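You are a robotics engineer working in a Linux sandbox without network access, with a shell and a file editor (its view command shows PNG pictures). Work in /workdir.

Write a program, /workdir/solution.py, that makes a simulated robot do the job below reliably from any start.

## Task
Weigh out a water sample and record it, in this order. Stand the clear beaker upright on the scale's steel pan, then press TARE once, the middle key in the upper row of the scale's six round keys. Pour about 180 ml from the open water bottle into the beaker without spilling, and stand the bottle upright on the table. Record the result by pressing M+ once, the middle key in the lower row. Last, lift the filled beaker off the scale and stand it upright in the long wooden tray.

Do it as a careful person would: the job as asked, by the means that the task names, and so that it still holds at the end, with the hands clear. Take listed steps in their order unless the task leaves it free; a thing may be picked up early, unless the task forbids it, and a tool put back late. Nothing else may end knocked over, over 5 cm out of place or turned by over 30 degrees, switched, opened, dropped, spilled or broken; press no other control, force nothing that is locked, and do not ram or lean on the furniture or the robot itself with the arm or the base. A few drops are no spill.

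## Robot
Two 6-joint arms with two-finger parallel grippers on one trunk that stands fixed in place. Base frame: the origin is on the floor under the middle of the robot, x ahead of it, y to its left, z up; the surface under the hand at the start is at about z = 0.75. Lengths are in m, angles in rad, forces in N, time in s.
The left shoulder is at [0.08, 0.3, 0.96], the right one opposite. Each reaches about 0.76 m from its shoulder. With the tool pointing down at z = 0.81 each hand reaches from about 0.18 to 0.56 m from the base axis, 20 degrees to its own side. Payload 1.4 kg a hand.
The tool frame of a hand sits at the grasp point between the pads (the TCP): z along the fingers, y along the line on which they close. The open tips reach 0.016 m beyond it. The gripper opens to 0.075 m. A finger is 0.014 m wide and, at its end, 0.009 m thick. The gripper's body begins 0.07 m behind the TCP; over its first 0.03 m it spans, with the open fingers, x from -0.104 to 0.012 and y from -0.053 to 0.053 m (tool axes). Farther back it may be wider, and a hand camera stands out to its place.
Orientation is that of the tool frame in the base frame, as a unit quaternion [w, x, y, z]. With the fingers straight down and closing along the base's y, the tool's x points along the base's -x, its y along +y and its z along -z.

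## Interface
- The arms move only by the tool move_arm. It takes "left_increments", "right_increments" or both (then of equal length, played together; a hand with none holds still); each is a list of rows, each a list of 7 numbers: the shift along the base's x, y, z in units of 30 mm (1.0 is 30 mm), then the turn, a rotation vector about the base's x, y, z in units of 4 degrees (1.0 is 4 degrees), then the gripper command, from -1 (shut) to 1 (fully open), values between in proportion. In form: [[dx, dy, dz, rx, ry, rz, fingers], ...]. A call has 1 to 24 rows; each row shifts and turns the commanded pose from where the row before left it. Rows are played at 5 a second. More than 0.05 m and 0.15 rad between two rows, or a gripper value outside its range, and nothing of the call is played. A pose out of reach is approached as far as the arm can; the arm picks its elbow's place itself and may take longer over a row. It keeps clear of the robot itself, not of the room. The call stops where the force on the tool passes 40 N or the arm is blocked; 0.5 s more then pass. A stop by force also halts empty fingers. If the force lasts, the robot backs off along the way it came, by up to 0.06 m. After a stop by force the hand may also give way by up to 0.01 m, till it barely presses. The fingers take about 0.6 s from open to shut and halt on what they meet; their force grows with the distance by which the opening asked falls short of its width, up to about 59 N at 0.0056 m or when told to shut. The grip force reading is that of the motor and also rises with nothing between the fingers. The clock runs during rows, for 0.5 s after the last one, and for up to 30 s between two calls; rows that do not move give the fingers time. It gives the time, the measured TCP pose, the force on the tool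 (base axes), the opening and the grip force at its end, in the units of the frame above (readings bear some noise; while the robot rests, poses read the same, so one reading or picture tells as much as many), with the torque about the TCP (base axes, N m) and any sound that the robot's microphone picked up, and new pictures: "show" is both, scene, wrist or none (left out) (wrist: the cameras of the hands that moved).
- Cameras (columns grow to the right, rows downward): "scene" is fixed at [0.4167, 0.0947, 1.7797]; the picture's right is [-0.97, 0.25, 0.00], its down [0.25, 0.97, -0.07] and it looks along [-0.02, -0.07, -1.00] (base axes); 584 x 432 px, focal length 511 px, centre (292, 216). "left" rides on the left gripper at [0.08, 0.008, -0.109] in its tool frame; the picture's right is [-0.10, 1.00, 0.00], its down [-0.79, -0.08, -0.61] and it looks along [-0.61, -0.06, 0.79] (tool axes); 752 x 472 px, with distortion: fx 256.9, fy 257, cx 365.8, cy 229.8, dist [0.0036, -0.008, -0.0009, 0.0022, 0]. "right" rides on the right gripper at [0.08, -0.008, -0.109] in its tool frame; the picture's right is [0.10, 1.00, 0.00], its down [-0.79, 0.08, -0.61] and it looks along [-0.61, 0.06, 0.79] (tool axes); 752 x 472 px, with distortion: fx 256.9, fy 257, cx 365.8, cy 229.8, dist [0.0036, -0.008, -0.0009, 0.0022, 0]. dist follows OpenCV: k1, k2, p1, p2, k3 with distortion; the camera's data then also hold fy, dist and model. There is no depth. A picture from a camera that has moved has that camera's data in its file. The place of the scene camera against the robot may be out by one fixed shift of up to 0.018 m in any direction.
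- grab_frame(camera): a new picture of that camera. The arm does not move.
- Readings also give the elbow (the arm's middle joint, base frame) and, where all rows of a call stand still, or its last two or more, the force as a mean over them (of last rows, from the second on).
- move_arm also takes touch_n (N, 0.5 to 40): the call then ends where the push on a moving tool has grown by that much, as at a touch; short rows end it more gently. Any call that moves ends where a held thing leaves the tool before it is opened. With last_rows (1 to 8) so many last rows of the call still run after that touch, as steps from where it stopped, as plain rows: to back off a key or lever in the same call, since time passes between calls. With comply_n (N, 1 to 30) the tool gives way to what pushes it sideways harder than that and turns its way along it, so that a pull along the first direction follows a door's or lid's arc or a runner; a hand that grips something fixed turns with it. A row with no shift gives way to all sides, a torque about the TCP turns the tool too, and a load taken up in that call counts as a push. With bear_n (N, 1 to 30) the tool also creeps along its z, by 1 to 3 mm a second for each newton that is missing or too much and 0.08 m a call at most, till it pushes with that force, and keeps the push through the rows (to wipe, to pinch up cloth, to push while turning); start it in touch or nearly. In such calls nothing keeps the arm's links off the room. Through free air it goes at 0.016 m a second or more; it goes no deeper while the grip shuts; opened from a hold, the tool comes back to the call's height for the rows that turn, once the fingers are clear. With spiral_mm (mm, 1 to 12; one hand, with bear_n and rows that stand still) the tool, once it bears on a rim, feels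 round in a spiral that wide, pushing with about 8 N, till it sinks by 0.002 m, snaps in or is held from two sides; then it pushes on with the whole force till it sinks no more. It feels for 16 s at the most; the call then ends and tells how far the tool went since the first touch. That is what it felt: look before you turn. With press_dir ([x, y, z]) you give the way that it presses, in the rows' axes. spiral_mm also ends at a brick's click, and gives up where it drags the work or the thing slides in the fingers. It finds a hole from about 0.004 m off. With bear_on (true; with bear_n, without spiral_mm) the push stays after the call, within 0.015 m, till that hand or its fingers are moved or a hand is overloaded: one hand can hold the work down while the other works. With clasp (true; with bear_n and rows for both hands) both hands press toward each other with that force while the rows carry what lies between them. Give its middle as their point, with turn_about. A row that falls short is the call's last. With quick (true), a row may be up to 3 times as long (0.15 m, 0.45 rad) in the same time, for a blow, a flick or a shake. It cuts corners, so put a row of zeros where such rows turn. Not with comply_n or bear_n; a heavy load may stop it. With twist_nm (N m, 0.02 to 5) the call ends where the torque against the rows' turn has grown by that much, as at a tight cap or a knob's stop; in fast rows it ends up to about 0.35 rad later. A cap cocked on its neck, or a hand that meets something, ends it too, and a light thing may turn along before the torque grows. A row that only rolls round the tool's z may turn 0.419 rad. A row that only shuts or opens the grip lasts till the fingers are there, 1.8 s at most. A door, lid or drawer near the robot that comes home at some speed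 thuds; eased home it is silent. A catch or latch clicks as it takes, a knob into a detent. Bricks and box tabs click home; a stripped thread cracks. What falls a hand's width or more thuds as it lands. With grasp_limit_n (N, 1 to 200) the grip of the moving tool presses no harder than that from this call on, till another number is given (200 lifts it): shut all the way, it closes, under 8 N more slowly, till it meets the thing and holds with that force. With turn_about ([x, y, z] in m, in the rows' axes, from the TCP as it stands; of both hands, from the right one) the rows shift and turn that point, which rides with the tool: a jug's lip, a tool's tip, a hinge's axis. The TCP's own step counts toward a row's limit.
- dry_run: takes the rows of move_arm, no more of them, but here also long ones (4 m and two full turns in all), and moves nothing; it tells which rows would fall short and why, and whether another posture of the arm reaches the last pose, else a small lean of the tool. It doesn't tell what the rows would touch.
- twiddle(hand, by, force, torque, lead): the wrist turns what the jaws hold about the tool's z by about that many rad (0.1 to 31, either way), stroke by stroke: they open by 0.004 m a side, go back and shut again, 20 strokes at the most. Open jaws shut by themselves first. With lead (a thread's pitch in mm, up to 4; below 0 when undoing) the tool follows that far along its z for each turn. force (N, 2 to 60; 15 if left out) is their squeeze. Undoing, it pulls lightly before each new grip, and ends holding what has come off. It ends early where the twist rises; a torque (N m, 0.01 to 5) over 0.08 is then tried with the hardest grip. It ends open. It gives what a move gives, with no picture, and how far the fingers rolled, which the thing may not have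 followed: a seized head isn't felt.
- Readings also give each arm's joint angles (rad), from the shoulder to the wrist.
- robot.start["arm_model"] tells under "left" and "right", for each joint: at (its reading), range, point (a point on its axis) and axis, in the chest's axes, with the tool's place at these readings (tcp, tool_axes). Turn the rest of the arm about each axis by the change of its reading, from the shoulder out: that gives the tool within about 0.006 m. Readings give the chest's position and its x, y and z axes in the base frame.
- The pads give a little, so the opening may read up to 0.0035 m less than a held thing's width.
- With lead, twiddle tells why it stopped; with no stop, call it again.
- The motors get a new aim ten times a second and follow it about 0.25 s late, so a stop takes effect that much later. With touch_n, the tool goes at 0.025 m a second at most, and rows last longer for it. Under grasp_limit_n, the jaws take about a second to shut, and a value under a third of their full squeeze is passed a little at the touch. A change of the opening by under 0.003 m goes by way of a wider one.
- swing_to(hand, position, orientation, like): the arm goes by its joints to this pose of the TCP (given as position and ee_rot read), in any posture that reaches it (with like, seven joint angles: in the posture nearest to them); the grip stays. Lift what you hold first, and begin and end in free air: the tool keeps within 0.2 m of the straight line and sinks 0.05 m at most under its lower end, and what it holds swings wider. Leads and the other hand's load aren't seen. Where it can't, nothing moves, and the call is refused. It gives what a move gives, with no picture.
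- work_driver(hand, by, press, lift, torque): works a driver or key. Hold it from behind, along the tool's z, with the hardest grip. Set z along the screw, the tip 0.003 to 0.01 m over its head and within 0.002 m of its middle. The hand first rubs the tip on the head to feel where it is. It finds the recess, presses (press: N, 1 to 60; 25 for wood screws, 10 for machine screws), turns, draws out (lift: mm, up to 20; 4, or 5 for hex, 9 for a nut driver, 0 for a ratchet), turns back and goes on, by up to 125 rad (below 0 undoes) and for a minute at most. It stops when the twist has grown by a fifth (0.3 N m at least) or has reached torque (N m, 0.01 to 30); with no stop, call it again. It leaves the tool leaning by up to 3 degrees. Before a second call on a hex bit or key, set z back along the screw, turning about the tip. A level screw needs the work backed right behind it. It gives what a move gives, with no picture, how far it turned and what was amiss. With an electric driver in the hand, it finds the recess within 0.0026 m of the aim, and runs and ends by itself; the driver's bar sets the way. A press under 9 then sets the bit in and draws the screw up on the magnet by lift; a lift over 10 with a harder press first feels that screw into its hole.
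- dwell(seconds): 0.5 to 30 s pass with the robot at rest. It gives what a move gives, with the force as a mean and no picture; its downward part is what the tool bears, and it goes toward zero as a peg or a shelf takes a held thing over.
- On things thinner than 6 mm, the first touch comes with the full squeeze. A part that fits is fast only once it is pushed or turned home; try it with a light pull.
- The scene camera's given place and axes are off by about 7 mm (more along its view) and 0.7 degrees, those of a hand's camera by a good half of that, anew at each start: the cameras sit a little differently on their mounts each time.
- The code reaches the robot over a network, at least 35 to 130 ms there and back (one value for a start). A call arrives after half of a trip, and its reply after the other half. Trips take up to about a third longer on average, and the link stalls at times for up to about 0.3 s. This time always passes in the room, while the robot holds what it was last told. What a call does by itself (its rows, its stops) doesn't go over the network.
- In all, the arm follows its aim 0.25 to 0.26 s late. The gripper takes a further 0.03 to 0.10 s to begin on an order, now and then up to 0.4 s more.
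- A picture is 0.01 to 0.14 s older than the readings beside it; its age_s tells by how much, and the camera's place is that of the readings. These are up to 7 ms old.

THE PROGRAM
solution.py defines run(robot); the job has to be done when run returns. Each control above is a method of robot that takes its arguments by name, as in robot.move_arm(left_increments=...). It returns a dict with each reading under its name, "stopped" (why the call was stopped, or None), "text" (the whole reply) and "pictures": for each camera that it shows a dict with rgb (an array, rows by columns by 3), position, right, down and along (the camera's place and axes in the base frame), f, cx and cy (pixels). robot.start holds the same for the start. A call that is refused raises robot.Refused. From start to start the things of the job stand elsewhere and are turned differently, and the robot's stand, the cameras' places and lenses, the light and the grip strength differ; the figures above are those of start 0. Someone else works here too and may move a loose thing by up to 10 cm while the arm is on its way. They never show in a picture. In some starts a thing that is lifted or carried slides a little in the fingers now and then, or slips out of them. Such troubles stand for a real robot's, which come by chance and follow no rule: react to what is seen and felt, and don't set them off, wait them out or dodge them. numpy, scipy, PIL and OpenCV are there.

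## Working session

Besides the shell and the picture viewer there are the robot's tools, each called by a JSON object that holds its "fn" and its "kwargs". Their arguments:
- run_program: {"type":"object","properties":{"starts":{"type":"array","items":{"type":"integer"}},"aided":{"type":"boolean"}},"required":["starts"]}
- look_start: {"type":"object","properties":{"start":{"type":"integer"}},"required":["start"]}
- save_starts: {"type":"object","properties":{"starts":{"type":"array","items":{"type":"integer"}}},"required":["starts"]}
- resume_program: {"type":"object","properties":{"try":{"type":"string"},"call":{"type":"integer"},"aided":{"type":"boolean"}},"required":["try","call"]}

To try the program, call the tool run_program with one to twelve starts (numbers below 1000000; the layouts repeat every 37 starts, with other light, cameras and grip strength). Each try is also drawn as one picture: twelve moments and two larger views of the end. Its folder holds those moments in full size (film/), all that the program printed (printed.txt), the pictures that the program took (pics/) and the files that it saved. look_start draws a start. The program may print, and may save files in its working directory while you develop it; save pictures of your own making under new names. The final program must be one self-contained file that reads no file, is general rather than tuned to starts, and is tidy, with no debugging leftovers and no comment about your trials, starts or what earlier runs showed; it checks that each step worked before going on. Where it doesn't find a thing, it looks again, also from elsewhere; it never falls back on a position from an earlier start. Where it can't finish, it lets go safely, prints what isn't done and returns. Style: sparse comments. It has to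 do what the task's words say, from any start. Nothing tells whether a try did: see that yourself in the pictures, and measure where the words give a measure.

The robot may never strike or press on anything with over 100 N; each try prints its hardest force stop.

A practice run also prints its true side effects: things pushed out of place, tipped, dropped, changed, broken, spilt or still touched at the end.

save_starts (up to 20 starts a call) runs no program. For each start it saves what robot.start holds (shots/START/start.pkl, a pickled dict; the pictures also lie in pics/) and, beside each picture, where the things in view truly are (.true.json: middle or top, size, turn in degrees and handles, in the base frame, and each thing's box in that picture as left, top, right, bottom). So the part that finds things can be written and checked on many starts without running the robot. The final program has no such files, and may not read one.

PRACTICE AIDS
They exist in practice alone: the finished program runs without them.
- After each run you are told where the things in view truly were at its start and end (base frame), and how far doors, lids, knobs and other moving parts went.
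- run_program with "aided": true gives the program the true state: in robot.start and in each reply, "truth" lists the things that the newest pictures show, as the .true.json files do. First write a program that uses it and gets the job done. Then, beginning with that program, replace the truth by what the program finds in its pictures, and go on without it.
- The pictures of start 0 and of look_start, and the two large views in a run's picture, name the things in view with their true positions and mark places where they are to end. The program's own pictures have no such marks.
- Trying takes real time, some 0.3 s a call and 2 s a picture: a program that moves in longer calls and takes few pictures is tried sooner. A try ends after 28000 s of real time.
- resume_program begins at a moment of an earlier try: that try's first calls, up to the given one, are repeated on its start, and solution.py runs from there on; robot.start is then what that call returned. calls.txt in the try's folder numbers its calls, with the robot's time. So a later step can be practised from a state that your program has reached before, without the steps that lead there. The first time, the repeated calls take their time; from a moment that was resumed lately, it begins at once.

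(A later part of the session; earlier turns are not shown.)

```bash
cd /workdir; cat dev/src/90_job.py
```

```text
# Places in the scale's level axes, from the TARE key.
PAN, PAN_HALF = np.array([-0.062, 0.129, 0.037]), np.array([0.107, 0.096])
PARK = np.array([-0.032, 0.33, -0.07])
SIGHTS = {"right": [(-0.13, -0.23, 55, 35), (-0.2, -0.12, 45, 30), (-0.2, -0.16, 5, 30), (-0.25, -0.36, 15, 20)],
          "left": [(-0.26, -0.05, 15, 35), (-0.3, -0.16, -10, 40), (-0.25, -0.11, -20, 35), (-0.28, -0.04, -35, 25)]}
WATCH = np.array([-0.07, -0.1, 0.165])

ABOVE_ALL = TABLE + 0.265
PRESS_POINT = np.array([0.005, 0.001, 0.016])
SAMPLE, GRAM = 180, 0.00981
ATTEMPTS = 5


class Thing:
    """A round thing, and the stages of a hand's way to it: distance, height over its base and lift."""

    def __init__(self, name, matcher, least_match, width, weight, squeeze, grip_height, stages):
        self.name, self.matcher, self.least_match = name, matcher, least_match
        self.width, self.weight, self.squeeze, self.grip_height, self.stages = width, weight, squeeze, grip_height, stages
        self.place = self.in_hand = None

    def grasp(self, base, heading, lift):
        return aim(base + 0.003 * level(heading) + self.grip_height * Z, heading, lift)

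    def held_at(self, base, heading):
        return frame(turn(Z * rad(heading)), base) @ inv(self.in_hand)


def heading_of(T):
    return bearing(T[:3, 1]) - 90


def lift_of(T):
    return np.degrees(np.arccos(-T[2, 2]))


def nearest_first(values, wanted):
    return sorted(values, key=lambda value: abs(value - wanted))


class Job:
    def __init__(self, robot):
        _S['job'] = self  #dbg
        self.robot = robot
        self.left, self.right = Arm(robot, "left"), Arm(robot, "right")
        self.scale = Scale((self.left, self.right))
        self.beaker = Thing("beaker", beaker_match, 0.36, 0.069, 1.0, 25, 0.075,
                            [(0.13, 0.22, 30), (0.075, 0.14, 45), (0.07, 0.087, 90), (0.05, 0.079, 90)])
        self.bottle = Thing("bottle", bottle_match, 0.36, 0.06, 4.3, 30, 0.088,
                            [(0.16, 0.265, 40), (0.14, 0.2, 55), (0.09, 0.14, 65), (0.052, 0.098, 90)])
        self.tray = None
        self.grams = 0
        for arm in self.scale.arms:
            arm.backdrop = [View(arm, robot.start["pictures"][arm.hand]).rgb[..., 1]]

    # Looking

    @property
    def floor(self):
        return self.scale.at(PARK)[2]

    def look_from(self, arm, place, heading, lift):
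        arm.travel(arm.pick([aim(place, heading, l)] for l in nearest_first(range(10, 81, 5), lift))[0])
        return arm.look()

    def calibrate(self, view):
        if view.arm.tips is None:
            tips = find_fingertips(view)
            view.arm.tips = None if tips is None else (view, tips)
        return self.scale.see(view)

    def tour(self, arm):
        views = []
        for x, y, heading, lift in SIGHTS[arm.hand]:
            place = (*self.scale.at((x, y, 0))[:2], ABOVE_ALL)
            views.append(self.look_from(arm, place, self.scale.heading + heading, lift))
            self.calibrate(views[-1])
        return views

    def survey(self):
        tag('survey')  #dbg
        for arm in self.scale.arms:
            arm.travel(aim((*arm.pose[:2, 3], ABOVE_ALL), 0, 20))
        for x, y, heading in ((0.45, -0.2, 50), (0.42, -0.1, 25), (0.5, -0.25, 70), (0.42, -0.25, 5), (0.42, -0.25, -30)):
            views = [self.look_from(self.right, (x, y, ABOVE_ALL), heading, 35)]
            if self.calibrate(views[0]) is not None:
                break
        else:
            raise Failed("the scale was not found")
        views += self.tour(self.right)
        tag('survey left')  #dbg
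        views += self.tour(self.left)
        note('state', np.degrees(self.scale.state[:6]), self.scale.state[6:9] * 1000, np.degrees(self.scale.state[12:18]), self.scale.state[18:21] * 1000, self.scale.state[24:27] * 1000, self.scale.heading)  #dbg
        self.search(self.bottle, views)
        self.search(self.beaker, views)

    def search(self, thing, views):
        """Look for a thing all over the table and the pan."""
        table = np.r_[self.scale.at((-0.06, -0.02, 0))[:2], self.floor]
        found = [locate(thing.matcher, views, *area) for area in ((table, (0.27, 0.42)), (self.scale.at(PAN), PAN_HALF))]
        thing.place, match = max(found, key=lambda f: f[1])
        report(thing, thing.place, match, 'search')  #dbg

    def follow_up(self, thing, view, wide):
        """Find a thing again near its last place; gives how far it is from there."""
        place, match = locate(thing.matcher, [view], thing.place, (0.12, 0.12) if wide else (0.016, 0.016))
        report(thing, place, match, 'wide' if wide else 'near')  #dbg
        if match < thing.least_match:
            raise Setback(f"the {thing.name} is not where it was")
        moved, thing.place = norm(place - thing.place), place
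        return moved

    def watch(self):
        """Turn the right camera on the display and the pan; gives the picture and the panel's frame in it."""
        self.right.grip = -1
        for shift in (0, 0.03, -0.03):
            view = self.look_from(self.right, self.scale.at(WATCH + shift * X), self.scale.heading + 65, 50)
            panel = self.scale.see(view)
            if panel is not None:
                return view, panel
        raise Failed("the scale's panel cannot be seen")

    def weigh(self, panel):
        """The display's reading, once it is steady."""
        readings = []
        for _ in range(8):
            readings.append(read_display(self.right.look(), panel))
            if len(readings) > 1 and None not in readings[-2:] and abs(readings[-1] - readings[-2]) <= 1:
                return readings[-1]
            self.robot.dwell(seconds=0.6)
        raise Failed("the display cannot be read")

    def on_pan(self, place):
        return np.all(np.abs(place - self.scale.at(PAN)) < (*PAN_HALF - BEAKER_RADIUS, 0.02))

    # Handling

    def stage(self, arm, thing, heading, distance, height, lift):
        """A tool frame on the way to a thing from which the camera sees its base."""
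        def plans():
            for l in nearest_first(range(20, 81, 5), lift):
                eye = apply(aim((height - thing.grip_height + 0.06) * Z, 0, l), arm.mount[:3, 3])
                away = max(distance, eye[0] + eye[2] * np.tan(rad(l + 1)))
                yield [aim(thing.place + height * Z - away * level(heading), heading, l)]
        return arm.pick(plans(), 0.08)[0]

    def grasp(self, arm, thing, plans, first_stage=0):
        """Go to a thing in stages, looking at each, and close the fingers on it."""
        arm.grip, number = 1.0, first_stage
        for _ in range(3 * len(thing.stages)):
            target = arm.pick(plans(thing.place), 0.15)[0] if number <= max(first_stage, 2) else target
            heading, lift = heading_of(target), lift_of(target)
            distance, height, tilt = thing.stages[number]
            tag(f'{thing.name} stage {number}')  #dbg
            pose = self.stage(arm, thing, heading, distance, height, min(tilt, lift))
            if number < 2:
                arm.travel(pose)
            else:
                arm.move(pose, 0.07)
                arm.settle(within=0.005, rounds=1)
            moved = self.follow_up(thing, arm.look(), number < 2)
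            if number >= 2 and moved > 0.019:
                raise Setback(f"the {thing.name} has moved")
            number += moved < 0.03
            if number == len(thing.stages):
                break
        else:
            raise Setback(f"the {thing.name} keeps moving")
        tag(f'{thing.name} in')  #dbg
        target, ahead = thing.grasp(thing.place, heading, lift), level(heading)
        arm.move(shifted(target, -0.038 * ahead), 0.04)
        arm.point_at(target[:3, 3], (0, 0, 0.01), ahead, within=0.0015, rounds=2)
        arm.move(target, 0.04)
        arm.look()  #dbg
        arm.fingers(-1, thing.squeeze)
        if abs(arm.gap - thing.width) > 0.0045:
            raise Setback(f"the fingers did not close round the {thing.name}")
        across = arm.pose[:3, 1]
        thing.place = thing.place - across * (across @ (thing.place - arm.pose[:3, 3]))
        thing.in_hand = inv(arm.pose) @ frame(turn(Z * rad(heading)), thing.place)
        arm.held, arm.point = thing, apply(thing.in_hand, 0.8 * thing.grip_height * Z)
        tell(arm, thing)  #dbg

    def check_hold(self, arm):
        if abs(arm.gap - arm.held.width) > 0.004:
            raise Setback(f"the {arm.held.name} has slipped")

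    def lift(self, arm):
        thing = arm.held
        tag(f'{thing.name} lift')  #dbg
        arm.move(thing.held_at(thing.place + 0.025 * Z, heading_of(arm.planned)), 0.03, force=thing.weight * Z)
        tell(arm, thing)  #dbg
        self.check_hold(arm)

    def carry(self, arm, base, heading=None, speed=0.09):
        arm.move(arm.held.held_at(base, bearing(base - arm.shoulder) if heading is None else heading), speed)
        tell(arm, arm.held)  #dbg
        self.check_hold(arm)

    def over_pan(self, place):
        return np.r_[place[:2], self.scale.at(PAN)[2] + 0.035]

    def set_down(self, arm, base):
        """Lower the held thing until its weight is off the arm, and open the fingers."""
        thing, heading = arm.held, heading_of(arm.planned)
        tag(f'{thing.name} down')  #dbg
        arm.move(thing.held_at(base + 0.02 * Z, heading), 0.06)
        arm.settle(within=0.004, rounds=2)
        tell(arm, thing)  #dbg
        arm.move(thing.held_at(base - 0.002 * Z, heading), 0.02)
        arm.follow([arm.goal] * 8, force=-1.2 * Z)
        thing.place = np.r_[(arm.pose @ thing.in_hand)[:2, 3], base[2]]
        tell(arm, thing)  #dbg
        arm.relax()
        arm.fingers(1)
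        arm.held = None

    def withdraw(self, arm):
        tag('withdraw')  #dbg
        T = arm.planned
        back = -level(heading_of(T))
        if T[2, 3] < ABOVE_ALL - 0.02:
            arm.move(shifted(T, 0.045 * back + 0.025 * Z), 0.05)
            place = (*(T[:3, 3] + 0.08 * back)[:2], ABOVE_ALL)
            arm.travel(arm.pick([aim(place, heading_of(T), l)] for l in nearest_first(range(20, 81, 5), 50))[0], 0.12)

    def inspect(self, arm, thing):
        """Check from above that a thing stands where it was left."""
        arm.travel(self.stage(arm, thing, heading_of(arm.planned), *thing.stages[0]))
        self.follow_up(thing, arm.look(), False)

    def persist(self, step, arm, thing):
        """Do a step; after a setback, free the hand, find the thing anew and begin again."""
        for attempt in range(ATTEMPTS):
            try:
                return step()
            except Setback as setback:
                print(f"{setback}; trying again")
                note('SETBACK', setback)  #dbg
                self.let_go(arm)
                self.search(thing, self.tour(arm))
        raise Failed(f"the {thing.name} could not be handled")

    def let_go(self, arm):
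        thing = arm.held
        if thing and arm.gap > 0.015:
            arm.move(thing.held_at(np.r_[thing.place[:2], (arm.pose @ thing.in_hand)[2, 3]], heading_of(arm.planned)), 0.06)
            self.set_down(arm, thing.place)
        arm.held = None
        arm.relax()
        arm.fingers(1)
        self.withdraw(arm)

    # The steps

    def bottle_plans(self, lifts):
        def plans(place):
            for lift in lifts:
                for heading in (0, -15, -30, -45, -60):
                    grasp = self.bottle.grasp(place, heading, lift)
                    yield [grasp, aim(place + 0.1 * Z - 0.05 * level(heading), heading, lift - 5)]
        return plans

    def beaker_plans(self, goal):
        def plans(place):
            for lift in (55, 60, 65, 70, 75):
                yield [self.beaker.grasp(base, bearing(base - self.right.shoulder), lift)
                       for base in (place, self.over_pan(place), goal, self.over_pan(goal))]
        return plans

    def park_bottle(self):
        park = self.scale.at(PARK)
        self.carry(self.left, self.over_pan(park), self.scale.heading)
        self.set_down(self.left, park)

    def clear_way(self):
        """Move the bottle from before the scale to its side, and hold it there ready for pouring."""
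        arm, bottle = self.left, self.bottle
        if bottle.place[1] < self.scale.at(PARK)[1] - 0.04:
            self.grasp(arm, bottle, self.bottle_plans((75, 70, 65)))
            self.lift(arm)
            self.carry(arm, self.over_pan(bottle.place), heading_of(arm.planned))
            self.park_bottle()
            self.grasp(arm, bottle, self.bottle_plans((80, 75)), len(bottle.stages) - 1)
        else:
            self.grasp(arm, bottle, self.bottle_plans((80, 75)))

    def load_scale(self):
        arm, beaker = self.right, self.beaker
        if not self.on_pan(beaker.place):
            spot = self.scale.at(PAN + (-0.04, -0.035, 0))
            self.grasp(arm, beaker, self.beaker_plans(spot))
            self.lift(arm)
            self.carry(arm, self.over_pan(beaker.place))
            self.carry(arm, self.over_pan(spot))
            self.set_down(arm, spot)
            self.withdraw(arm)
        tag('check pan')  #dbg
        view, panel = self.watch()
        self.follow_up(beaker, view, False)
        if not self.on_pan(beaker.place) or self.weigh(panel) < 20:
            raise Setback("the beaker does not stand on the pan")

    def press(self, key):
        """Press a key until it clicks, steering the fingertip by the camera."""
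        arm, normal = self.right, self.scale.panel[:3, 2]
        tag('press')  #dbg
        place = apply(self.scale.panel, on_panel(key))

        def tip_at(T, point):
            return frame(T[:3, :3], point - T[:3, :3] @ PRESS_POINT)

        turns = [aim(place, self.scale.heading + 70 - 30 * s, 55 + 15 * s, -40 * s) for s in np.linspace(0, 1, 9)]
        T = arm.pick(([tip_at(T, place + gap * normal) for gap in (0, 0.04)] for T in turns), 0.22)[0]
        clear = shifted(T, 0.07 * normal - 0.02 * T[:3, 2])
        arm.travel(clear)
        arm.move(shifted(T, 0.03 * normal))
        arm.clicks, gap = 0, 0.016
        for _ in range(7):
            view = arm.look()
            panel = self.scale.see(view)
            if panel is None or arm.clicks:
                break
            place = apply(panel, on_panel(key))
            off = apply(inv(panel), apply(arm.pose, PRESS_POINT)) - on_panel(key)
            note('tip', off * 1000, keys())  #dbg
            if norm(off[:2]) < 0.0015 and off[2] < 0.013:
                break
            arm.move(tip_at(T, place + gap * normal), 0.02)
            arm.point_at(place, PRESS_POINT, normal)
            gap = 0.01
        if panel is not None and norm(off[:2]) < 0.003 and not arm.clicks:
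            arm.point = PRESS_POINT
            arm.move(shifted(arm.planned, (0.003 - off[2]) * normal), 0.008)
            for force in (1, 2, 3, 4.5, 6):
                tip_report(self, key)  #dbg
                clicked = arm.clicks
                arm.follow([arm.goal] * 2, force=-force * normal)
                if clicked:
                    break
            tip_report(self, key)  #dbg
        arm.move(shifted(arm.planned, 0.02 * normal), 0.04, force=np.zeros(3))
        arm.move(clear)
        note('clicks', arm.clicks)  #dbg
        return arm.clicks > 0

    def tare(self):
        for _ in range(3):
            clicked = self.press(TARE)
            if abs(self.weigh(self.watch()[1])) <= 1:
                return
            if clicked:
                break
        raise Failed("the display did not go to zero")

    def pour_pose(self, tilt):
        heading = self.scale.heading
        R = turn(level(heading) * rad(tilt)) @ turn(Z * rad(heading))
        over = np.interp(tilt, (45, 65, 75), (0.085, 0.032, 0.025))
        lip = self.beaker.place + (BEAKER_HEIGHT + over) * Z + 0.012 * level(heading + 90)
        return frame(R, lip - R @ [0, -MOUTH_RADIUS, BOTTLE_HEIGHT]) @ inv(self.bottle.in_hand)

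    def tip(self, start, end, rate):
        rows = max(2, round(5 * abs(end - start) / rate))
        self.left.point = apply(self.bottle.in_hand, (0, 0, 0.072 + 0.025 * (end / 90) ** 3))
        self.left.trace([self.pour_pose(start + s * (end - start)) for s in eased(rows)], rest=0,
                        force=(self.bottle.weight - self.grams * GRAM) * Z)

    def pour(self):
        arm, bottle = self.left, self.bottle
        if arm.held is None:
            self.grasp(arm, bottle, self.bottle_plans((80, 75)))
        view, panel = self.watch()
        self.lift(arm)
        self.carry(arm, self.over_pan(bottle.place) + 0.005 * Z, self.scale.heading)
        tag('tilt')  #dbg
        self.follow_up(self.beaker, self.right.look(), False)
        self.beaker.place[2] = self.scale.at(PAN)[2]
        arm.move(self.pour_pose(45), 0.06)
        arm.settle(within=0.004, rounds=2)
        tell(arm, bottle)  #dbg
        self.right.look()  #dbg
        self.tip(45, 58, 8)
        tilt, before = 58, 0
        tag('pour')  #dbg
        while tilt < 100:
            reading = read_display(self.right.look(), panel)
            before, self.grams = self.grams, self.grams if reading is None else reading
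            pour_report(self, tilt)  #dbg
            flow = self.grams - before
            if self.grams + 0.7 * flow >= SAMPLE - 1:
                break
            step = 2 if self.grams < 3 else 1.5 if self.grams + 3 * flow < 120 else 0.4 * (self.grams + 4 * flow < SAMPLE)
            self.tip(tilt, tilt + step, 10)
            tilt += step
        tag('untilt')  #dbg
        self.tip(tilt, 65, 25)
        self.grams = self.weigh(panel)
        note('poured', self.grams)  #dbg
        self.tip(65, 45, 15)
        bottle.weight -= self.grams * GRAM
        self.beaker.weight += self.grams * GRAM
        self.park_bottle()
        self.withdraw(arm)
        self.inspect(arm, bottle)

    def record(self):
        if not any(self.press(MEMORY_PLUS) for _ in range(3)):
            raise Failed("M+ did not click")
        self.follow_up(self.beaker, self.watch()[0], True)

    def unload_scale(self):
        arm, beaker = self.right, self.beaker
        tag('tray')  #dbg
        arm.grip = 1.0
        views = [self.look_from(arm, (*self.scale.at((x, y, 0))[:2], ABOVE_ALL), heading, 20)
                 for x, y, heading in ((-0.22, -0.2, -20), (-0.25, -0.32, 15))]
        spot, heading, match = find_tray(views[-1:], self.scale.at((-0.1, -0.25, 0)), (0.2, 0.15), range(0, 180, 5))
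        spot, heading, match = find_tray(views, spot, (0.02, 0.02), range(heading - 4, heading + 5))
        tray_report(spot, heading, match)  #dbg
        self.look_from(self.left, (*self.scale.at((-0.22, 0.04, 0))[:2], ABOVE_ALL), -55, 30)
        self.left.travel(aim((0.38, 0.3, ABOVE_ALL), 0, 30))
        self.grasp(arm, beaker, self.beaker_plans(spot))
        self.lift(arm)
        self.carry(arm, self.over_pan(beaker.place))
        self.carry(arm, np.r_[spot[:2], spot[2] + 0.14])
        self.look_from(self.left, (*self.scale.at((-0.22, 0.04, 0))[:2], ABOVE_ALL), -55, 30)
        self.carry(arm, spot + 0.04 * Z)
        self.left.look()
        self.set_down(arm, spot)
        self.withdraw(arm)
        self.inspect(arm, beaker)
        self.left.look()

    def steps(self):
        return [("find the things", self.survey),
                ("move the bottle aside", lambda: self.persist(self.clear_way, self.left, self.bottle)),
                ("stand the beaker on the pan", lambda: self.persist(self.load_scale, self.right, self.beaker)),
                ("press TARE", self.tare),
                ("pour the sample and stand the bottle on the table", self.pour),
                ("press M+", self.record),
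                ("stand the beaker in the tray", lambda: self.persist(self.unload_scale, self.right, self.beaker))]


def run(robot):
    job = Job(robot)
    steps = job.steps()
    for number, (_, step) in enumerate(steps):
        try:
            step()
        except (Failed, robot.Refused) as reason:
            note('FAILED', reason, _tb.format_exc())  #dbg
            print(f"Stopped because {reason}. Not done: " + "; ".join(name for name, _ in steps[number:]))
            return
    print(f"Done: {job.grams} g of water weighed out and recorded.")
```

```bash
cd /workdir; cat dev/src/20_view.py dev/src/30_panel.py dev/src/40_display.py
```

```text
def camera_frame(picture):
    axes = np.array([picture["right"], picture["down"], picture["along"]]).T
    return frame(Rotation.from_matrix(axes).as_matrix(), picture["position"])


def blur(image, sigma):
    return cv2.GaussianBlur(image, (0, 0), sigma, borderType=cv2.BORDER_REPLICATE)


def sample(image, pixels):
    flat = np.nan_to_num(pixels).astype(np.float32).reshape(-1, pixels.shape[-2], 2)
    values = cv2.remap(image, flat, None, cv2.INTER_LINEAR, borderMode=cv2.BORDER_REPLICATE)
    return values.reshape(pixels.shape[:-1] + image.shape[2:])


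def outline(corners, spacing):
    """Evenly spaced points along a run of straight edges."""
    corners = np.asarray(corners, float)
    return np.concatenate([np.linspace(a, b, max(1, round(norm(b - a) / spacing)), endpoint=False)
                           for a, b in zip(corners, corners[1:])] + [corners[-1:]])


class View:
    """A picture of a hand camera; its place follows the arm's calibration."""

    def __init__(self, arm, picture):
        self.arm = arm
        self.rgb = picture["rgb"].astype(np.float32)
        self.q = arm.chain.solve(camera_frame(picture) @ inv(arm.given_mount), arm.q)[0]
        self.gap = arm.gap
        self.focal = np.array([picture["f"], picture.get("fy", picture["f"])])
        self.centre = np.array([picture["cx"], picture["cy"]])
        self.distortion = np.array(picture.get("dist", np.zeros(5)), float)
        keep(self)  #dbg

    @property
    def tool(self):
        return self.arm.chain.pose(self.q + self.arm.offset)

    @property
    def pose(self):
        return self.tool @ self.arm.mount

    def project(self, points, pose=None):
        local = apply(inv(self.pose if pose is None else pose), points)
        depth = np.maximum(local[..., 2], 1e-3)
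        x, y = np.clip(local[..., 0] / depth, -2, 2), np.clip(local[..., 1] / depth, -2, 2)
        k1, k2, p1, p2, k3 = self.distortion
        r = np.minimum(x * x + y * y, 4)
        gain = 1 + r * (k1 + r * (k2 + r * k3))
        bent = [x * gain + 2 * p1 * x * y + p2 * (r + 2 * x * x), y * gain + p1 * (r + 2 * y * y) + 2 * p2 * x * y]
        return np.stack(bent, -1) * self.focal + self.centre

    def ray(self, pixel):
        K = np.array([[self.focal[0], 0, self.centre[0]], [0, self.focal[1], self.centre[1]], [0, 0, 1]])
        x, y = cv2.undistortPoints(np.array([[pixel]], float), K, self.distortion)[0, 0]
        return self.pose[:3, :3] @ [x, y, 1] / norm([x, y, 1])

    def at_height(self, pixel, z):
        eye, ray = self.pose[:3, 3], self.ray(pixel)
        return eye + ray * (z - eye[2]) / ray[2]

    def inside(self, pixels):
        rows, columns = self.rgb.shape[:2]
        return np.all((pixels > 1) & (pixels < [columns - 2, rows - 2]), axis=-1)


FINGER = np.array([[-0.018, 0.0375, 0.002], [-0.006, 0.0375, 0.016], [0.006, 0.0375, 0.016],
                   [0.006, 0.0405, 0.016], [0.006, 0.0445, -0.009], [0.006, 0.050, -0.024]])
OPEN_TIPS = np.array([[0.006, -0.039, 0.016], [0.006, 0.039, 0.016]])


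def find_fingertips(view):
    """Pixels of the open fingertips: they stay dark and in place while the room moves behind them."""
    image = blur(np.sqrt(np.max(view.arm.backdrop, axis=0)), 0.7)
    slope = np.dstack(np.gradient(image)[::-1])
    tips = []
    for side, tip in zip((-1, 1), view.project(OPEN_TIPS, view.arm.given_mount)):
        edge = outline(view.project(FINGER * [1, side, 1], view.arm.given_mount), 1.5)
        outward = np.gradient(edge, axis=0)[:, ::-1] * [side, -side]
        outward /= norm(outward, axis=1)[:, None]
        best = np.zeros(2)
        for reach, step in ((24, 1), (1.5, 0.125)):
            span = np.arange(-reach, reach + step, step)
            shifts = best + np.dstack(np.meshgrid(span, span)).reshape(-1, 2)
            scores = (sample(slope, edge + shifts[:, None]) * outward).sum(-1).mean(-1)
            best = shifts[scores.argmax()]
        if scores.max() < 0.25:
            return None
        tips.append(tip + best)
    return np.array(tips)


# The scale's panel, in mm from the TARE key: u to the right, v up the slope.
SLOPE = rad(38.6)
PANEL_UNIT = np.array([0.001005, 0.00099, 0.001])
PANEL_BOUNDS = (-162, 36, -50, 30)
PANEL_MIDDLE = np.array([-63, -10, 0]) * PANEL_UNIT
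PANEL_HEIGHT, KEY_HEIGHT = TABLE + 0.07, 0.0028
KEYS = np.array([(-17.9, 0), (0, 0), (17.9, 0), (-22.95, -19.1), (-5.05, -19.1), (12.85, -19.1)])
TARE, MEMORY_PLUS = KEYS[1], KEYS[4]


def on_panel(uv):
    uv = np.asarray(uv, float)
    return np.concatenate([uv, 0 * uv[..., :1]], -1) * PANEL_UNIT


def panel_frame(place, yaw):
    return frame(turn(Z * yaw) @ turn(X * SLOPE), place)


def draw_panel():
    fine = 8
    u0, u1, v0, v1 = PANEL_BOUNDS
    image = np.full(((v1 - v0) * fine, (u1 - u0) * fine, 3), (200, 204, 192), np.uint8)

    def pixels(uv):
        return np.round(((np.array(uv, float) - [u0, v1]) * [fine, -fine] - 0.5) * 16).astype(np.int32)

    def shape(corners, colour):
        cv2.fillPoly(image, [pixels(corners)], colour, cv2.LINE_8, 4)

    def box(left, right, bottom, top, colour):
        shape([(left, bottom), (right, bottom), (right, top), (left, top)], colour)

    box(-74.2, 29.2, -12.8, 26.2, (160, 172, 170))
    shape([(-154.6, -43.8), (29.2, -43.8), (29.2, 16.4), (-19.4, 16.4), (-36.5, -3.5), (-74.8, -3.5),
           (-81.2, -12.8), (-154.6, -12.8)], (42, 47, 50))
    shape([(-15.2, 18.7), (29.2, 18.7), (29.2, 26.2), (-8.8, 26.2)], (42, 47, 50))
    box(-125.7, -36.1, -4.2, 21.4, (40, 22, 26))
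    box(-124, -37.8, -2.5, 19.7, (102, 44, 50))
    box(-91, -42, 3, 17, (160, 62, 72))
    shape([(-151.8, 1), (-148.6, -2.2), (-131.4, -2.2), (-128.2, 1), (-128.2, 17.1), (-131.4, 20.3),
           (-148.6, 20.3), (-151.8, 17.1)], (165, 85, 95))
    box(-145, -135, 1, 18.5, (195, 160, 165))
    box(-56.6, -39.4, -40.7, -10.8, (192, 203, 207))
    box(-54.5, -41.5, -16.5, -12.5, (105, 115, 122))
    box(-121, -79, -9.5, -6, (150, 154, 150))
    for lettering in [(-147, -109, -28.5, -23.5), (-92, -70, -26.5, -21), (-102, -61, -33, -29.5),
                      (-98, -64, -38.5, -35), (-32, 25, -37.3, -34.3), (-74, -42, -9.5, -5.5)]:
        box(*lettering, (95, 101, 101))
    for key in KEYS:
        cv2.circle(image, tuple(pixels(key).tolist()), int(5.4 * fine * 16), (150, 136, 133), -1, cv2.LINE_8, 4)
    return cv2.resize(image, None, fx=1 / fine, fy=1 / fine, interpolation=cv2.INTER_AREA).astype(np.float32)


PANEL = draw_panel()


def panel_grid(step, margin=(0, 0)):
    u0, u1, v0, v1 = PANEL_BOUNDS
    u = np.arange(u0 - margin[0] + step / 2, u1 + margin[0], step)
    v = np.arange(v1 + margin[1] - step / 2, v0 - margin[1], -step)
    uv = np.dstack(np.meshgrid(u, v))
    to_key = norm(uv[:, :, None] - KEYS, axis=-1).min(-1)
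    return on_panel(uv) + np.clip(8.5 - to_key, 0, 1)[..., None] * KEY_HEIGHT * Z


def guess_panels(view):
    """Panel frames that would explain the reddest spots of the picture as the display."""
    red, green, blue = np.moveaxis(view.rgb, -1, 0)
    redness = blur(np.maximum(red - green - 2 * np.maximum(green - blue, 0), 0), 4)
    for _ in range(3):
        pixel = cv2.minMaxLoc(redness)[3]
        cv2.circle(redness, pixel, 30, 0, -1)
        if view.ray(pixel)[2] < -0.2:
            for yaw in rad([0, 20, -20]):
                T = panel_frame(view.at_height(pixel, PANEL_HEIGHT + 0.006), yaw)
                yield shifted(T, -T[:3, :3] @ on_panel((-75, 10)))


def search_panel(view, guess, margin, turns):
    """Slide the drawn panel over the picture; gives the match and the panel's frame."""
    def pattern(image):
        image = np.dstack([image[..., 1], image[..., 0] - image[..., 1]])
        return blur(image, 1) - blur(image, 8)

    template = pattern(cv2.resize(PANEL, None, fx=0.5, fy=0.5, interpolation=cv2.INTER_AREA))
    found = []
    for angle in turns:
        R = turn(Z * rad(angle))
        T = guess @ frame(R, PANEL_MIDDLE - R @ PANEL_MIDDLE)
        seen = pattern(sample(view.rgb, view.project(apply(T, panel_grid(2, margin)))))
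        _, match, _, (x, y) = cv2.minMaxLoc(cv2.matchTemplate(seen, template, cv2.TM_CCOEFF_NORMED))
        found.append((match, shifted(T, T[:3, :3] @ on_panel((2 * x - margin[0], margin[1] - 2 * y)))))
    return max(found, key=lambda f: f[0])


def align_panel(view, guess, widths=(4, 2, 1, 1)):
    """Fit the panel's whole pose to the picture; gives it with the share of edges that agree and its information."""
    grid, eye = panel_grid(1), view.pose
    green = np.ascontiguousarray(view.rgb[..., 1])
    prior = np.diag(np.repeat([0.03, 0.08], 3) ** -2.0)
    T = guess
    for width in widths:
        wanted = blur(PANEL[..., 1], width)
        down, right = np.gradient(wanted)
        trust = np.ones_like(wanted)
        for _ in range(8):
            pixels = view.project(apply(T, grid), eye)
            visible = view.inside(pixels).astype(np.float32)
            seen = blur(sample(green, pixels), width)
            weight = visible * trust + 1e-4
            total = blur(weight, 14)
            seen_mean, wanted_mean = blur(weight * seen, 14) / total, blur(weight * wanted, 14) / total
            gain = np.sqrt((blur(weight * (wanted - wanted_mean) ** 2, 14) / total + 50)
                           / (blur(weight * (seen - seen_mean) ** 2, 14) / total + 50))
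            error = (seen - seen_mean) * gain + wanted_mean - wanted
            trust = 1 / (1 + blur(error * error, 2) / 400) ** 2
            rays = grid - apply(inv(T), eye[:3, 3])
            slope = np.dstack([right, -down, (down * rays[..., 1] - right * rays[..., 0]) / rays[..., 2]]) * 1000
            J = np.dstack([slope, np.cross(grid - PANEL_MIDDLE, slope)]).reshape(-1, 6)
            weighted = J.T * (visible * trust).ravel() / (16000 * width)
            information = weighted @ J
            step = -np.linalg.solve(information + prior, weighted @ error.ravel() + prior @ panel_change(guess, T))
            R = turn(step[3:])
            T = T @ frame(R, PANEL_MIDDLE + step[:3] - R @ PANEL_MIDDLE)
            if np.abs(step * np.repeat([1, 0.1], 3)).max() < 3e-5 * width:
                break
    edges = right * right + down * down
    return T, float((visible * trust * edges).sum() / edges.sum()), information


def panel_change(A, B):
    """Shift of the panel's middle and turn from frame A to frame B, in the panel's axes."""
    D = inv(A) @ B
    return np.r_[apply(D, PANEL_MIDDLE) - PANEL_MIDDLE, turn_vector(D[:3, :3])]


class Scale:
    """The scale's place, fitted together with the arms' joint offsets and camera mounts to all sights of its panel."""

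    SPREAD = np.r_[rad([1.0, 1.0, 1.0, 2.5, 2.5, 2.5]), [0.003] * 3, rad([0.4] * 3)]

    def __init__(self, arms):
        self.arms, self.sights, self.panel = arms, [], None
        self.state = np.zeros(28)

    def at(self, offset):
        """A place given from the TARE key in the scale's level axes."""
        return self.state[24:27] + turn(Z * self.state[27]) @ offset

    @property
    def heading(self):
        return np.degrees(self.state[27])

    def see(self, view):
        """Look for the panel in a picture and learn from it; gives the panel's frame there, or None."""
        known = sum(sight[0].arm is view.arm for sight in self.sights)
        margin, turns = ((20, 16), (0,)) if known > 2 else ((70, 50), (-6, 0, 6))
        guesses = [] if self.panel is None else [self.panel]
        guesses += [] if known > 2 else guess_panels(view)
        match, T = max((search_panel(view, guess, margin, turns) for guess in guesses), key=lambda f: f[0], default=(0, None))
        if match < 0.4:
            note('no panel', round(match, 2))  #dbg
            return None
        T, agreement, information = align_panel(view, T)
        if agreement < 0.4:
            note('poor panel', round(match, 2), round(agreement, 2))  #dbg
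            return None
        if self.panel is None:
            self.state[24:] = *T[:3, 3], rad(bearing(T[:3, 0]))
        else:  #dbg
            note('panel', view.arm.hand, round(match, 2), round(agreement, 2), 'off', panel_change(self.panel, T) * np.repeat([1000, 57.3], 3))  #dbg
        noise = 4 * inv(information + np.eye(6)) + np.diag(np.repeat([0.0012, rad(0.25)], 3) ** 2)
        self.sights.append((view, inv(view.pose) @ T, inv(np.linalg.cholesky(noise))))
        self.fit()
        return view.pose @ self.sights[-1][1]

    def adopt(self, state):
        self.panel = panel_frame(state[24:27], state[27])
        for arm, part in zip(self.arms, state[:24].reshape(2, 12)):
            arm.offset, arm.mount = part[:6], arm.given_mount @ frame(turn(part[9:]), part[6:9])

    def errors(self, state):
        self.adopt(state)
        rows = [white @ panel_change(self.panel, view.pose @ local) for view, local, white in self.sights]
        rows += [(arm.tips[0].project(OPEN_TIPS, arm.mount) - arm.tips[1]).ravel() / 0.6 for arm in self.arms if arm.tips]
        return rows + [np.r_[state[:24] / np.tile(self.SPREAD, 2), (state[26] - PANEL_HEIGHT) / 0.003]]

    def fit(self):
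        for _ in range(6):
            rows = self.errors(self.state)
            weight = np.concatenate([np.full(len(row), (1 + row @ row / 16) ** -0.35) for row in rows[:-1]] + [np.ones(25)])
            error = np.concatenate(rows)
            J = np.array([np.concatenate(self.errors(self.state + d)) - error for d in 1e-5 * np.eye(28)]).T / 1e-5
            step = np.linalg.lstsq(J * weight[:, None], -error * weight, rcond=None)[0]
            self.state = self.state + step
            if np.abs(step).max() < 1e-3:
                break
        self.adopt(self.state)


DIGIT_CENTRES = (-100.1, -86.7, -73.3, -60.0, -46.6)
SEGMENTS = np.array([[(-1.6, 6.5), (1.6, 6.5)], [(3.8, 4.4), (3.8, 2.2)], [(3.8, -2.2), (3.8, -4.4)],
                     [(-1.6, -6.4), (1.6, -6.4)], [(-3.8, -4.4), (-3.8, -2.2)], [(-3.8, 2.2), (-3.8, 4.4)],
                     [(-1.4, 0), (1.4, 0)], [(0, 3.2), (0, -3.2)]])
GLYPHS = {"0": "abcdef", "1": "bc", "2": "abdeg", "3": "abcdg", "4": "bcfg", "5": "acdfg", "6": "acdefg",
          "7": "abc", "8": "abcdefg", "9": "abcdfg", "-": "g", " ": ""}
GLYPH_SEGMENTS = np.array([[name in lit for name in "abcdefg"] for lit in GLYPHS.values()], float)


def read_display(view, panel):
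    """The grams that the display shows, or None where it cannot be read."""
    spots = SEGMENTS + SEGMENTS[..., 1:] * [0.11, 0] + np.array([(u, 10) for u in DIGIT_CENTRES])[:, None, None]
    span = np.arange(-1.5, 1.6, 0.5)
    shifts = np.dstack(np.meshgrid(span, span)).reshape(-1, 1, 1, 1, 2)
    redness = view.rgb[..., 0] - view.rgb[..., 1]
    levels = sample(redness, view.project(apply(panel, on_panel(spots + shifts)))).mean(-1)
    levels = levels[..., :7] - levels[..., 7:]
    levels = levels[np.maximum(levels, 0).sum((1, 2)).argmax()]
    bright = levels.max(1)
    if np.median(bright) < 12:
        return None
    levels = np.clip(levels / np.maximum(0.85 * bright, 0.6 * np.median(bright))[:, None], 0, 1)
    misfit = ((levels[:, None] - GLYPH_SEGMENTS) ** 2).sum(-1)
    text = "".join(list(GLYPHS)[i] for i in misfit.argmin(1)).strip()
    ranked = np.sort(misfit, 1)
    note('display', repr(text), ranked[:, 0].max().round(2), (ranked[:, 1] - ranked[:, 0]).min().round(2), np.median(bright).round())  #dbg
    if ranked[:, 0].max() > 1 or (ranked[:, 1] - ranked[:, 0]).min() < 0.1 or not text.lstrip("-").isdigit() or len(text) < 4:
        return None
    return int(text)
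```

```bash
cd /workdir; cat dev/src/50_things.py dev/dbg.py dev/build.py dev/e7.py; ls runs/011_start33; tail -n 30 runs/011_start33/out.txt; tail -n 20 runs/011_start33/printed.txt
```

```text
BEAKER_RADIUS, BEAKER_HEIGHT = 0.035, 0.095
BOTTLE_HEIGHT, MOUTH_RADIUS, RING_HEIGHT, RING_RADIUS = 0.213, 0.012, 0.199, 0.0158
TRAY_SIZE, TRAY_FLOOR, TRAY_RIM = np.array([0.3, 0.125]), 0.006, 0.016


def around(view, bases, model, axis=Z):
    """Pixels of a round thing's points (towards the camera, sideways, up) for each place of its base."""
    towards = view.pose[:3, 3] - bases
    towards -= np.outer(towards @ axis, axis)
    towards /= norm(towards, axis=1)[:, None]
    axes = np.stack([towards, np.cross(axis, towards), np.broadcast_to(axis, towards.shape)], 1)
    return view.project(bases[:, None] + model @ axes)


def circle(radius, height, angles):
    return np.stack([radius * np.cos(angles), radius * np.sin(angles), np.full(len(angles), height)], -1)


def side_lines(profile, spacing):
    return [outline([(0.003, side * radius, height) for radius, height in profile], spacing) for side in (-1, 1)]


def outline_match(view, width, lines, axis=Z):
    """How well the picture's edges run along these lines of a round thing."""
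    down, right = np.gradient(blur(np.sqrt(view.rgb.mean(-1)), 0.7))
    energy = blur(right * right + down * down, 1.0)
    flow = blur(np.dstack([down * down - right * right, -2 * right * down]), 1.0) / (energy + 0.01)[..., None]
    flow = blur(flow * hand_mask(view)[..., None], max(0.5, width))
    starts, ends = np.concatenate([line[:-1] for line in lines]), np.concatenate([line[1:] for line in lines])
    model = np.r_[0.55 * starts + 0.45 * ends, 0.45 * starts + 0.55 * ends]

    def match(bases):
        first, second = np.split(around(view, bases, model, axis), 2, axis=1)
        x, y = np.moveaxis(second - first, -1, 0)
        along = np.dstack([x * x - y * y, 2 * x * y]) / (x * x + y * y + 1e-9)[..., None]
        middle = (first + second) / 2
        return ((sample(flow, middle) * along).sum(-1) * view.inside(middle)).mean(-1)

    return match


def beaker_match(view, width):
    rings = [circle(radius, height, np.linspace(0, 2 * np.pi, count + 1))
             for radius, height, count in ((0.0345, 0.0945, 32), (0.026, 0.003, 16), (0.0345, 0.001, 16))]
    return outline_match(view, width, rings + side_lines([(0.0345, 0.01), (0.0345, 0.09)], 0.008))


def band(radius, height, beside):
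    """Points on the near half of a coloured band, each paired with a point just off it."""
    on = circle(radius, height, np.arcsin(np.linspace(-0.9, 0.9, 9)))
    ends = circle(radius - 0.002, height, rad([-70, 70, -70, 70]))
    return np.r_[on, ends], np.r_[on + beside * Z, ends + np.outer([-1, 1, -1, 1], 0.005 * Y)]


def bottle_match(view, width, axis=Z):
    """How well its outline, the label's blue borders and the yellow neck ring show where a bottle would be."""
    red, green, blue = np.moveaxis(blur(view.rgb, max(0.5, width)), -1, 0)
    blueness = np.maximum((blue - red) / (blue + red + 30), -0.06)
    yellowness = (green - blue) / (green + blue + 30) - np.maximum((red - green) / (red + green + 30), 0)
    parts = [(blueness, 0.2, band(0.032, 0.0605, -0.005)), (blueness, 0.1, band(0.032, 0.1095, -0.005)),
             (yellowness, 0.2, band(RING_RADIUS, RING_HEIGHT, -0.007))]
    borders = [circle(0.032, height, rad(np.linspace(-70, 70, 8))) for height in (0.0595, 0.1095)]
    edges = outline_match(view, width, borders + side_lines([(0.0315, 0.015), (0.0315, 0.136), (0.0135, 0.186)], 0.012), axis)

    def match(bases):
        total = edges(bases) / 2
        for image, contrast, (on, off) in parts:
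            pixels = around(view, bases, np.r_[on, off], axis)
            first, second = np.split(sample(image, pixels), 2, axis=1)
            total += (np.tanh((first - second) / contrast) * view.inside(pixels[:, :len(on)])).mean(-1) / 6
        return total

    return match


def locate(matcher, views, centre, reach):
    """The best place for a thing's base within reach of a centre, and its mean match in these views."""
    def scores(bases, step):
        total = -0.02 * ((bases[:, 2] - centre[2]) / 0.008) ** 2
        for number, view in enumerate(views):
            if (number, step) not in matches:
                matches[number, step] = matcher(view, 0.35 * step * view.focal[0] / norm(view.pose[:3, 3] - centre - 0.05 * Z))
            seen = np.flatnonzero(view.inside(view.project(bases + 0.07 * Z)))
            for first in range(0, len(seen), 4000):
                total[seen[first:first + 4000]] += matches[number, step](bases[seen[first:first + 4000]]) / len(views)
        return total

    def grid(middle, reach, step):
        spans = [np.arange(-round(r / step), round(r / step) + 1) * step for r in reach]
        return middle + np.stack(np.meshgrid(*spans), -1).reshape(-1, 3)

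    matches, found = {}, []
    coarse = 0.006 if max(reach) > 0.15 else 0.004
    bases = grid(centre, (*reach, 0 if max(reach) > 0.15 else 0.008), coarse)
    score = scores(bases, coarse)
    for _ in range(3):
        best = bases[score.argmax()]
        score[norm(bases - best, axis=1) < 0.02] = -1
        for step in (0.002, 0.001, 0.0005):
            near = grid(best, np.array([5, 5, 3]) * step, step)
            fine = scores(near, step)
            best = near[fine.argmax()]
        found.append((best, fine.max()))
    return max(found, key=lambda f: f[1])


def hand_mask(view):
    """1 where the picture shows the room, 0 where the gripper may hide it."""
    mask = np.ones(view.rgb.shape[:2], np.float32)
    for side in (-1, 1):
        finger = [(x, side * (view.gap / 2 + y), z) for x, y, z in
                  ((0.009, -0.003, 0.02), (-0.008, -0.003, 0.02), (0.009, 0.007, 0.02), (0.016, 0.028, -0.07),
                   (0.016, -0.003, -0.07), (-0.104, -0.003, -0.07), (-0.104, 0.028, -0.07))]
        body = [(x, side * y, z) for x in (0.016, -0.104) for y in (0, 0.06) for z in (-0.065, -0.11)]
        for corners in (finger, body):
            cv2.fillConvexPoly(mask, cv2.convexHull(view.project(apply(view.tool, corners)).astype(np.int32)), 0)
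    return mask


def find_tray(views, centre, reach, headings):
    """The long rectangle that is darker wood than the table around it: middle, heading and match."""
    step, half = 0.003, 60
    u, v = np.meshgrid(*[np.arange(-half - round(r / step), half + round(r / step) + 1) * step for r in reach])
    points = np.dstack([u + centre[0], v + centre[1], np.full(u.shape, TABLE + 0.012)])
    layers = []
    for view in views:
        pixels = view.project(points)
        red, green, blue = np.moveaxis(sample(view.rgb, pixels), -1, 0)
        wood = (red > 1.15 * green) & (green > 1.15 * blue)
        seen = view.inside(pixels) * sample(hand_mask(view), pixels)
        layers.append((np.log(green + 10).astype(np.float32), (seen * wood).astype(np.float32)))
    best = (-1, None, None)
    for heading in headings:
        R = turn(Z * rad(heading))[:2, :2]
        total = 0
        for sign, side in ((1, 0), (-1, 0), (1, 1), (-1, 1)):
            normal, along = sign * R[:, side], R[:, 1 - side]
            count = (3, 8)[side]
            spots = normal * TRAY_SIZE[side] / 2 + np.outer(np.linspace(-0.43, 0.43, count), along * TRAY_SIZE[1 - side])
            contrast = 0
            for shade, usable in layers:
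                outer, inner = slide(shade, normal * 0.007 / step), slide(shade, -normal * 0.005 / step)
                contrast += np.tanh((outer - inner) / 0.3) * slide(usable, normal * 0.007 / step) * slide(usable, -normal * 0.005 / step)
            contrast = blur(contrast / len(layers), 1)
            for x, y in np.round(spots / step).astype(int) + half:
                total += contrast[y:y + u.shape[0] - 2 * half, x:x + u.shape[1] - 2 * half] / 22
        _, match, _, (x, y) = cv2.minMaxLoc(total)
        if match > best[0]:
            best = (match, np.array([*points[y + half, x + half, :2], TABLE + TRAY_FLOOR]), heading)
    return best[1], best[2], best[0]


def slide(image, by):
    shift = np.array([[1, 0, -by[0]], [0, 1, -by[1]]])
    return cv2.warpAffine(image, shift, image.shape[::-1], borderMode=cv2.BORDER_REPLICATE)




import pickle as _pickle, traceback as _tb, time as _time
np.set_printoptions(precision=2, suppress=True, linewidth=200)
_OUT = []
_LOG = []
_S = dict(truth={}, tag='', clock=0, n=0, job=None, reply=None)


def note(*a):
    if not _OUT: _OUT.append(open('out.txt', 'w') if _S['job'] is not None or _S['n'] else None)
    print(f"[{_S['n']} {_S['clock']:.0f}s]", *a, file=_OUT[0], flush=True)


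def tag(t):
    _S['tag'] = t
    note('==', t)


def trace(arm, reply, rows):
    e = apart(arm.planned, arm.pose)
    extra = [ln for ln in reply['text'].split('\n') if not ln.startswith(('left_', 'right_', 'chest', 'clock', 'left joints', 'right joints'))]
    note('  ', arm.hand[0], rows, 'at', (arm.pose[:3, 3] * 1000).round().astype(int), 'err', (e[:3] * 1000).round(1), np.degrees(e[3:]).round(1), 'gap', arm.gap, 'F', reply[arm.hand + '_ft_force'], *extra)


def keep(view):
    if not _S['n']: return
    j = _S['job']
    _LOG.append(dict(n=_S['n'], tag=_S['tag'], hand=view.arm.hand, rgb=view.rgb.astype(np.uint8), q=view.q, gap=view.gap, pose=view.pose, tool=view.tool, focal=view.focal, centre=view.centre,
                     distortion=view.distortion, truth={k: dict(v) for k, v in _S['truth'].items()}, fresh=[t['name'] for t in _S['reply'].get('truth', [])], state=j.scale.state.copy(), clock=_S['clock'], view=view))


def true_place(name):
    T = _S['truth']
    return _S['job'].scale.at(np.array(T[name]['centre']) - T['tare key']['centre'] + [0, -.0009, .0011])


_NAMES = dict(beaker='lab beaker', bottle='water bottle')
_HALF = dict(beaker=0.047, bottle=0.106)


def true_base(thing):
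    return true_place(_NAMES[thing.name]) - _HALF[thing.name] * Z


def report(thing, place, match, what):
    T = _S['truth']
    e = ((place - true_base(thing)) * 1000).round(1) if 'tare key' in T and _NAMES[thing.name] in T else ''
    note('FOUND', thing.name, what, (place * 1000).round(), 'match', round(match, 2), 'error', e)


def tell(arm, thing):
    if not _S['truth']: return
    arm.look()
    t = _S['truth'][_NAMES[thing.name]]
    mid = apply(thing.in_hand, _HALF[thing.name] * Z)
    note('HELD', thing.name, (true_base(thing) * 1000).round(), 'tilt', t.get('tilt'), 'slide in tool', ((apply(inv(arm.pose), true_place(_NAMES[thing.name])) - mid) * 1000).round(1), 'fresh' if _NAMES[thing.name] in [t['name'] for t in _S['reply'].get('truth', [])] else 'stale')


def keys():
    return {k: t['now'] for k, t in _S['truth'].items() if k.endswith('key') and t.get('now', 0) > 0.00005}


def tip_report(job, key):
    view = job.right.look()
    T = align_panel(view, job.scale.panel, (2, 1))[0]
    note('tip', (apply(inv(T), apply(view.tool, PRESS_POINT)) - on_panel(key)) * 1000, keys(), 'clicks', job.right.clicks)


def pour_report(job, tilt):
    t = _S['truth'].get('water bottle')
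    extra = ''
    if t:
        mid = apply(job.left.pose @ job.bottle.in_hand, 0.106 * Z)
        extra = (t.get('tilt'), ((true_place('water bottle') - mid) * 1000).round(1), {k: v for k, v in _S['truth']['lab beaker'].items() if k not in ('name', 'centre', 'tilt', 'yaw', 'size', 'foot_top_z', 'box')})
    note('POUR', round(_S['clock'], 2), 'tilt', round(tilt, 1), 'grams', job.grams, *extra)


def tray_report(spot, heading, match):
    T = _S['truth']
    e = (((spot - true_place('wooden weight tray')) * 1000).round(1), T['wooden weight tray']['yaw']) if 'wooden weight tray' in T else ''
    note('TRAY', (spot * 1000).round(), heading, 'match', round(match, 2), 'error', *e)


class _Proxy:
    def __init__(s, robot):
        s.robot, s.start, s.Refused = robot, robot.start, robot.Refused
        for t in s.start.get('truth', []): _S['truth'][t['name']] = t

    def __getattr__(s, name):
        def call(**k):
            r = getattr(s.robot, name)(**k)
            _S['n'] += 1
            _S['clock'] = r.get('clock', _S['clock'])
            _S['reply'] = r
            for t in r.get('truth', []): _S['truth'][t['name']] = t
            return r
        return call


_run = run


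def run(robot):
    t0 = _time.process_time()
    try:
        _run(_Proxy(robot))
    except Exception:
        note(_tb.format_exc())
        print(_tb.format_exc()[-600:])
    finally:
        for l in _LOG:
            v = l.pop('view')
            l['final_pose'], l['final_state'], l['mount'] = v.pose, _S['job'].scale.state, v.arm.mount
        _pickle.dump(_LOG, open('log.pkl', 'wb'))
        note('cpu', round(_time.process_time() - t0))
import glob,sys,re
src=''.join(open(f).read() for f in sorted(glob.glob('/workdir/dev/src/*.py')))
if 'final' in sys.argv:
    src=''.join(l for l in src.splitlines(True) if '#dbg' not in l).rstrip()+'\n'
else:
    src+=open('/workdir/dev/dbg.py').read()
    for f in sys.argv[1:]: src+='\n'+open('/workdir/dev/'+f).read()
open('/workdir/solution.py','w').write(src)
open('/workdir/dev/sol.py','w').write(src)
compile(src,'s','exec')
def run(robot):
    robot=_Proxy(robot);j=Job(robot);R=j.right;S=j.scale
    R.travel(aim((*R.pose[:2, 3], ABOVE_ALL), 0, 20))
    j.calibrate(j.look_from(R,(.45,-.2,ABOVE_ALL),50,35))
    j.look_from(R,(.5,-.15,ABOVE_ALL),50,35)
    R.travel(aim(S.at((0,-.07,.2)),60,58,-10))
    rec=[]
    def go(d,rest=0):
        R.play([R.command+rad(d)]*(1+rest),{})
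        rec.append((_S['clock'],R.command.copy(),R.q.copy()))
    def wait(t):
        R.read(robot.dwell(seconds=t));rec.append((_S['clock'],R.command.copy(),R.q.copy()))
    s=np.array([.15,.25,.25,.2,.2,.2])
    wait(.5);wait(3)
    for sign,n in((1,9),(-1,14),(1,10)):
        for k in range(n): go(sign*s)
        wait(2)
    for a in(-4,4,-6,6,-8,8,-3,-3,3,3): go(a*s);wait(1)
    _pickle.dump(rec,open('rec.pkl','wb'))
calls.txt
film
film.png
out.txt
pics
printed.txt
solution.py
[1 2s]    r 7 at [ 398 -299 1015] err [-0.7  0.7 -0.2] [ 0.2  0.2 -0.1] gap 0.075 F [-0.2, 0.8, -1.9]
[2 5s]    r 11 at [ 448 -200 1013] err [-1.8  0.3 -2.1] [-0.1  0.2  0.1] gap 0.075 F [-4.2, 1.0, -2.7]
[4 8s]    r 5 at [ 501 -150 1015] err [ 0.6  0.2 -0.3] [-0.  0.  0.] gap 0.075 F [-6.3, -2.2, -3.2]
[6 10s]    r 11 at [599 -24 900] err [ 0.2 -0.4  4.7] [ 0.2 -0.5  0.1] gap 0.075 F [-6.8, -2.3, 0.8]
[9 16s]    r 1 at [587 -27 876] err [-11.5  -3.  -19.2] [-1.3  3.6  0.3] gap 0.075 F [-19.8, -7.3, -3.3]
[10 17s]    r 1 at [591 -24 875] err [ -8.    0.1 -20. ] [-1.   2.8  0.3] gap 0.075 F [6.2, 2.7, 0.4]
[11 18s]    r 1 at [588 -24 869] err [-10.2   0.2 -25.7] [-1.3  3.6  0.1] gap 0.075 F [3.2, -0.1, 1.2]
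[12 18s]    r 1 at [589 -22 879] err [ -9.6   1.6 -15.7] [-1.   2.7  0.3] gap 0.075 F [-8.3, -4.4, 1.0]
[13 19s]    r 1 at [585 -23 867] err [-13.6   0.7 -27.9] [-1.8  4.3  0.2] gap 0.075 F [4.6, 1.3, 1.1]
[14 20s]    r 1 at [580 -22 857] err [-18.5   1.4 -38.1] [-2.4  6.   0.1] gap 0.075 F [9.2, 2.1, -1.4]
[15 21s]    r 1 at [574 -24 851] err [-24.9  -0.4 -44.5] [-3.2  7.6  0.1] gap 0.075 F [-27.0, -10.3, -4.1]
[16 22s]    r 1 at [574 -23 844] err [-25.    1.  -50.9] [-3.4  7.7  0.3] gap 0.075 F [9.7, 2.7, -0.6]
[17 22s]    r 1 at [574 -22 850] err [-24.4   2.  -45.4] [-3.3  7.7 -0. ] gap 0.075 F [-7.6, -2.3, -0.4]
[19 26s]    r 1 at [560 -28 829] err [-38.5  -4.  -66.3] [-4.9 12.  -0.1] gap 0.075 F [-10.3, -4.2, -0.6] stops so far: 1, the hardest at 40 N stopped in row 1 (right hand): the force on the tool passed its limit at 40 N (the readings are from after the stop); the commanded pose is now the measured one
Traceback (most recent call last):
  File "solution.py", line 1343, in run
    for k in range(n): go(sign*s)
                       ~~^^^^^^^^
  File "solution.py", line 1336, in go
    R.play([R.command+rad(d)]*(1+rest),{})
    ~~~~~~^^^^^^^^^^^^^^^^^^^^^^^^^^^^^^^^
  File "solution.py", line 208, in play
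    raise Setback(f"the {self.hand} arm was stopped: {reply['stopped']}")
<run_path>.Setback: the right arm was stopped: stopped in row 1 (right hand): the force on the tool passed its limit at 40 N (the readings are from after the stop); the commanded pose is now the measured one
```

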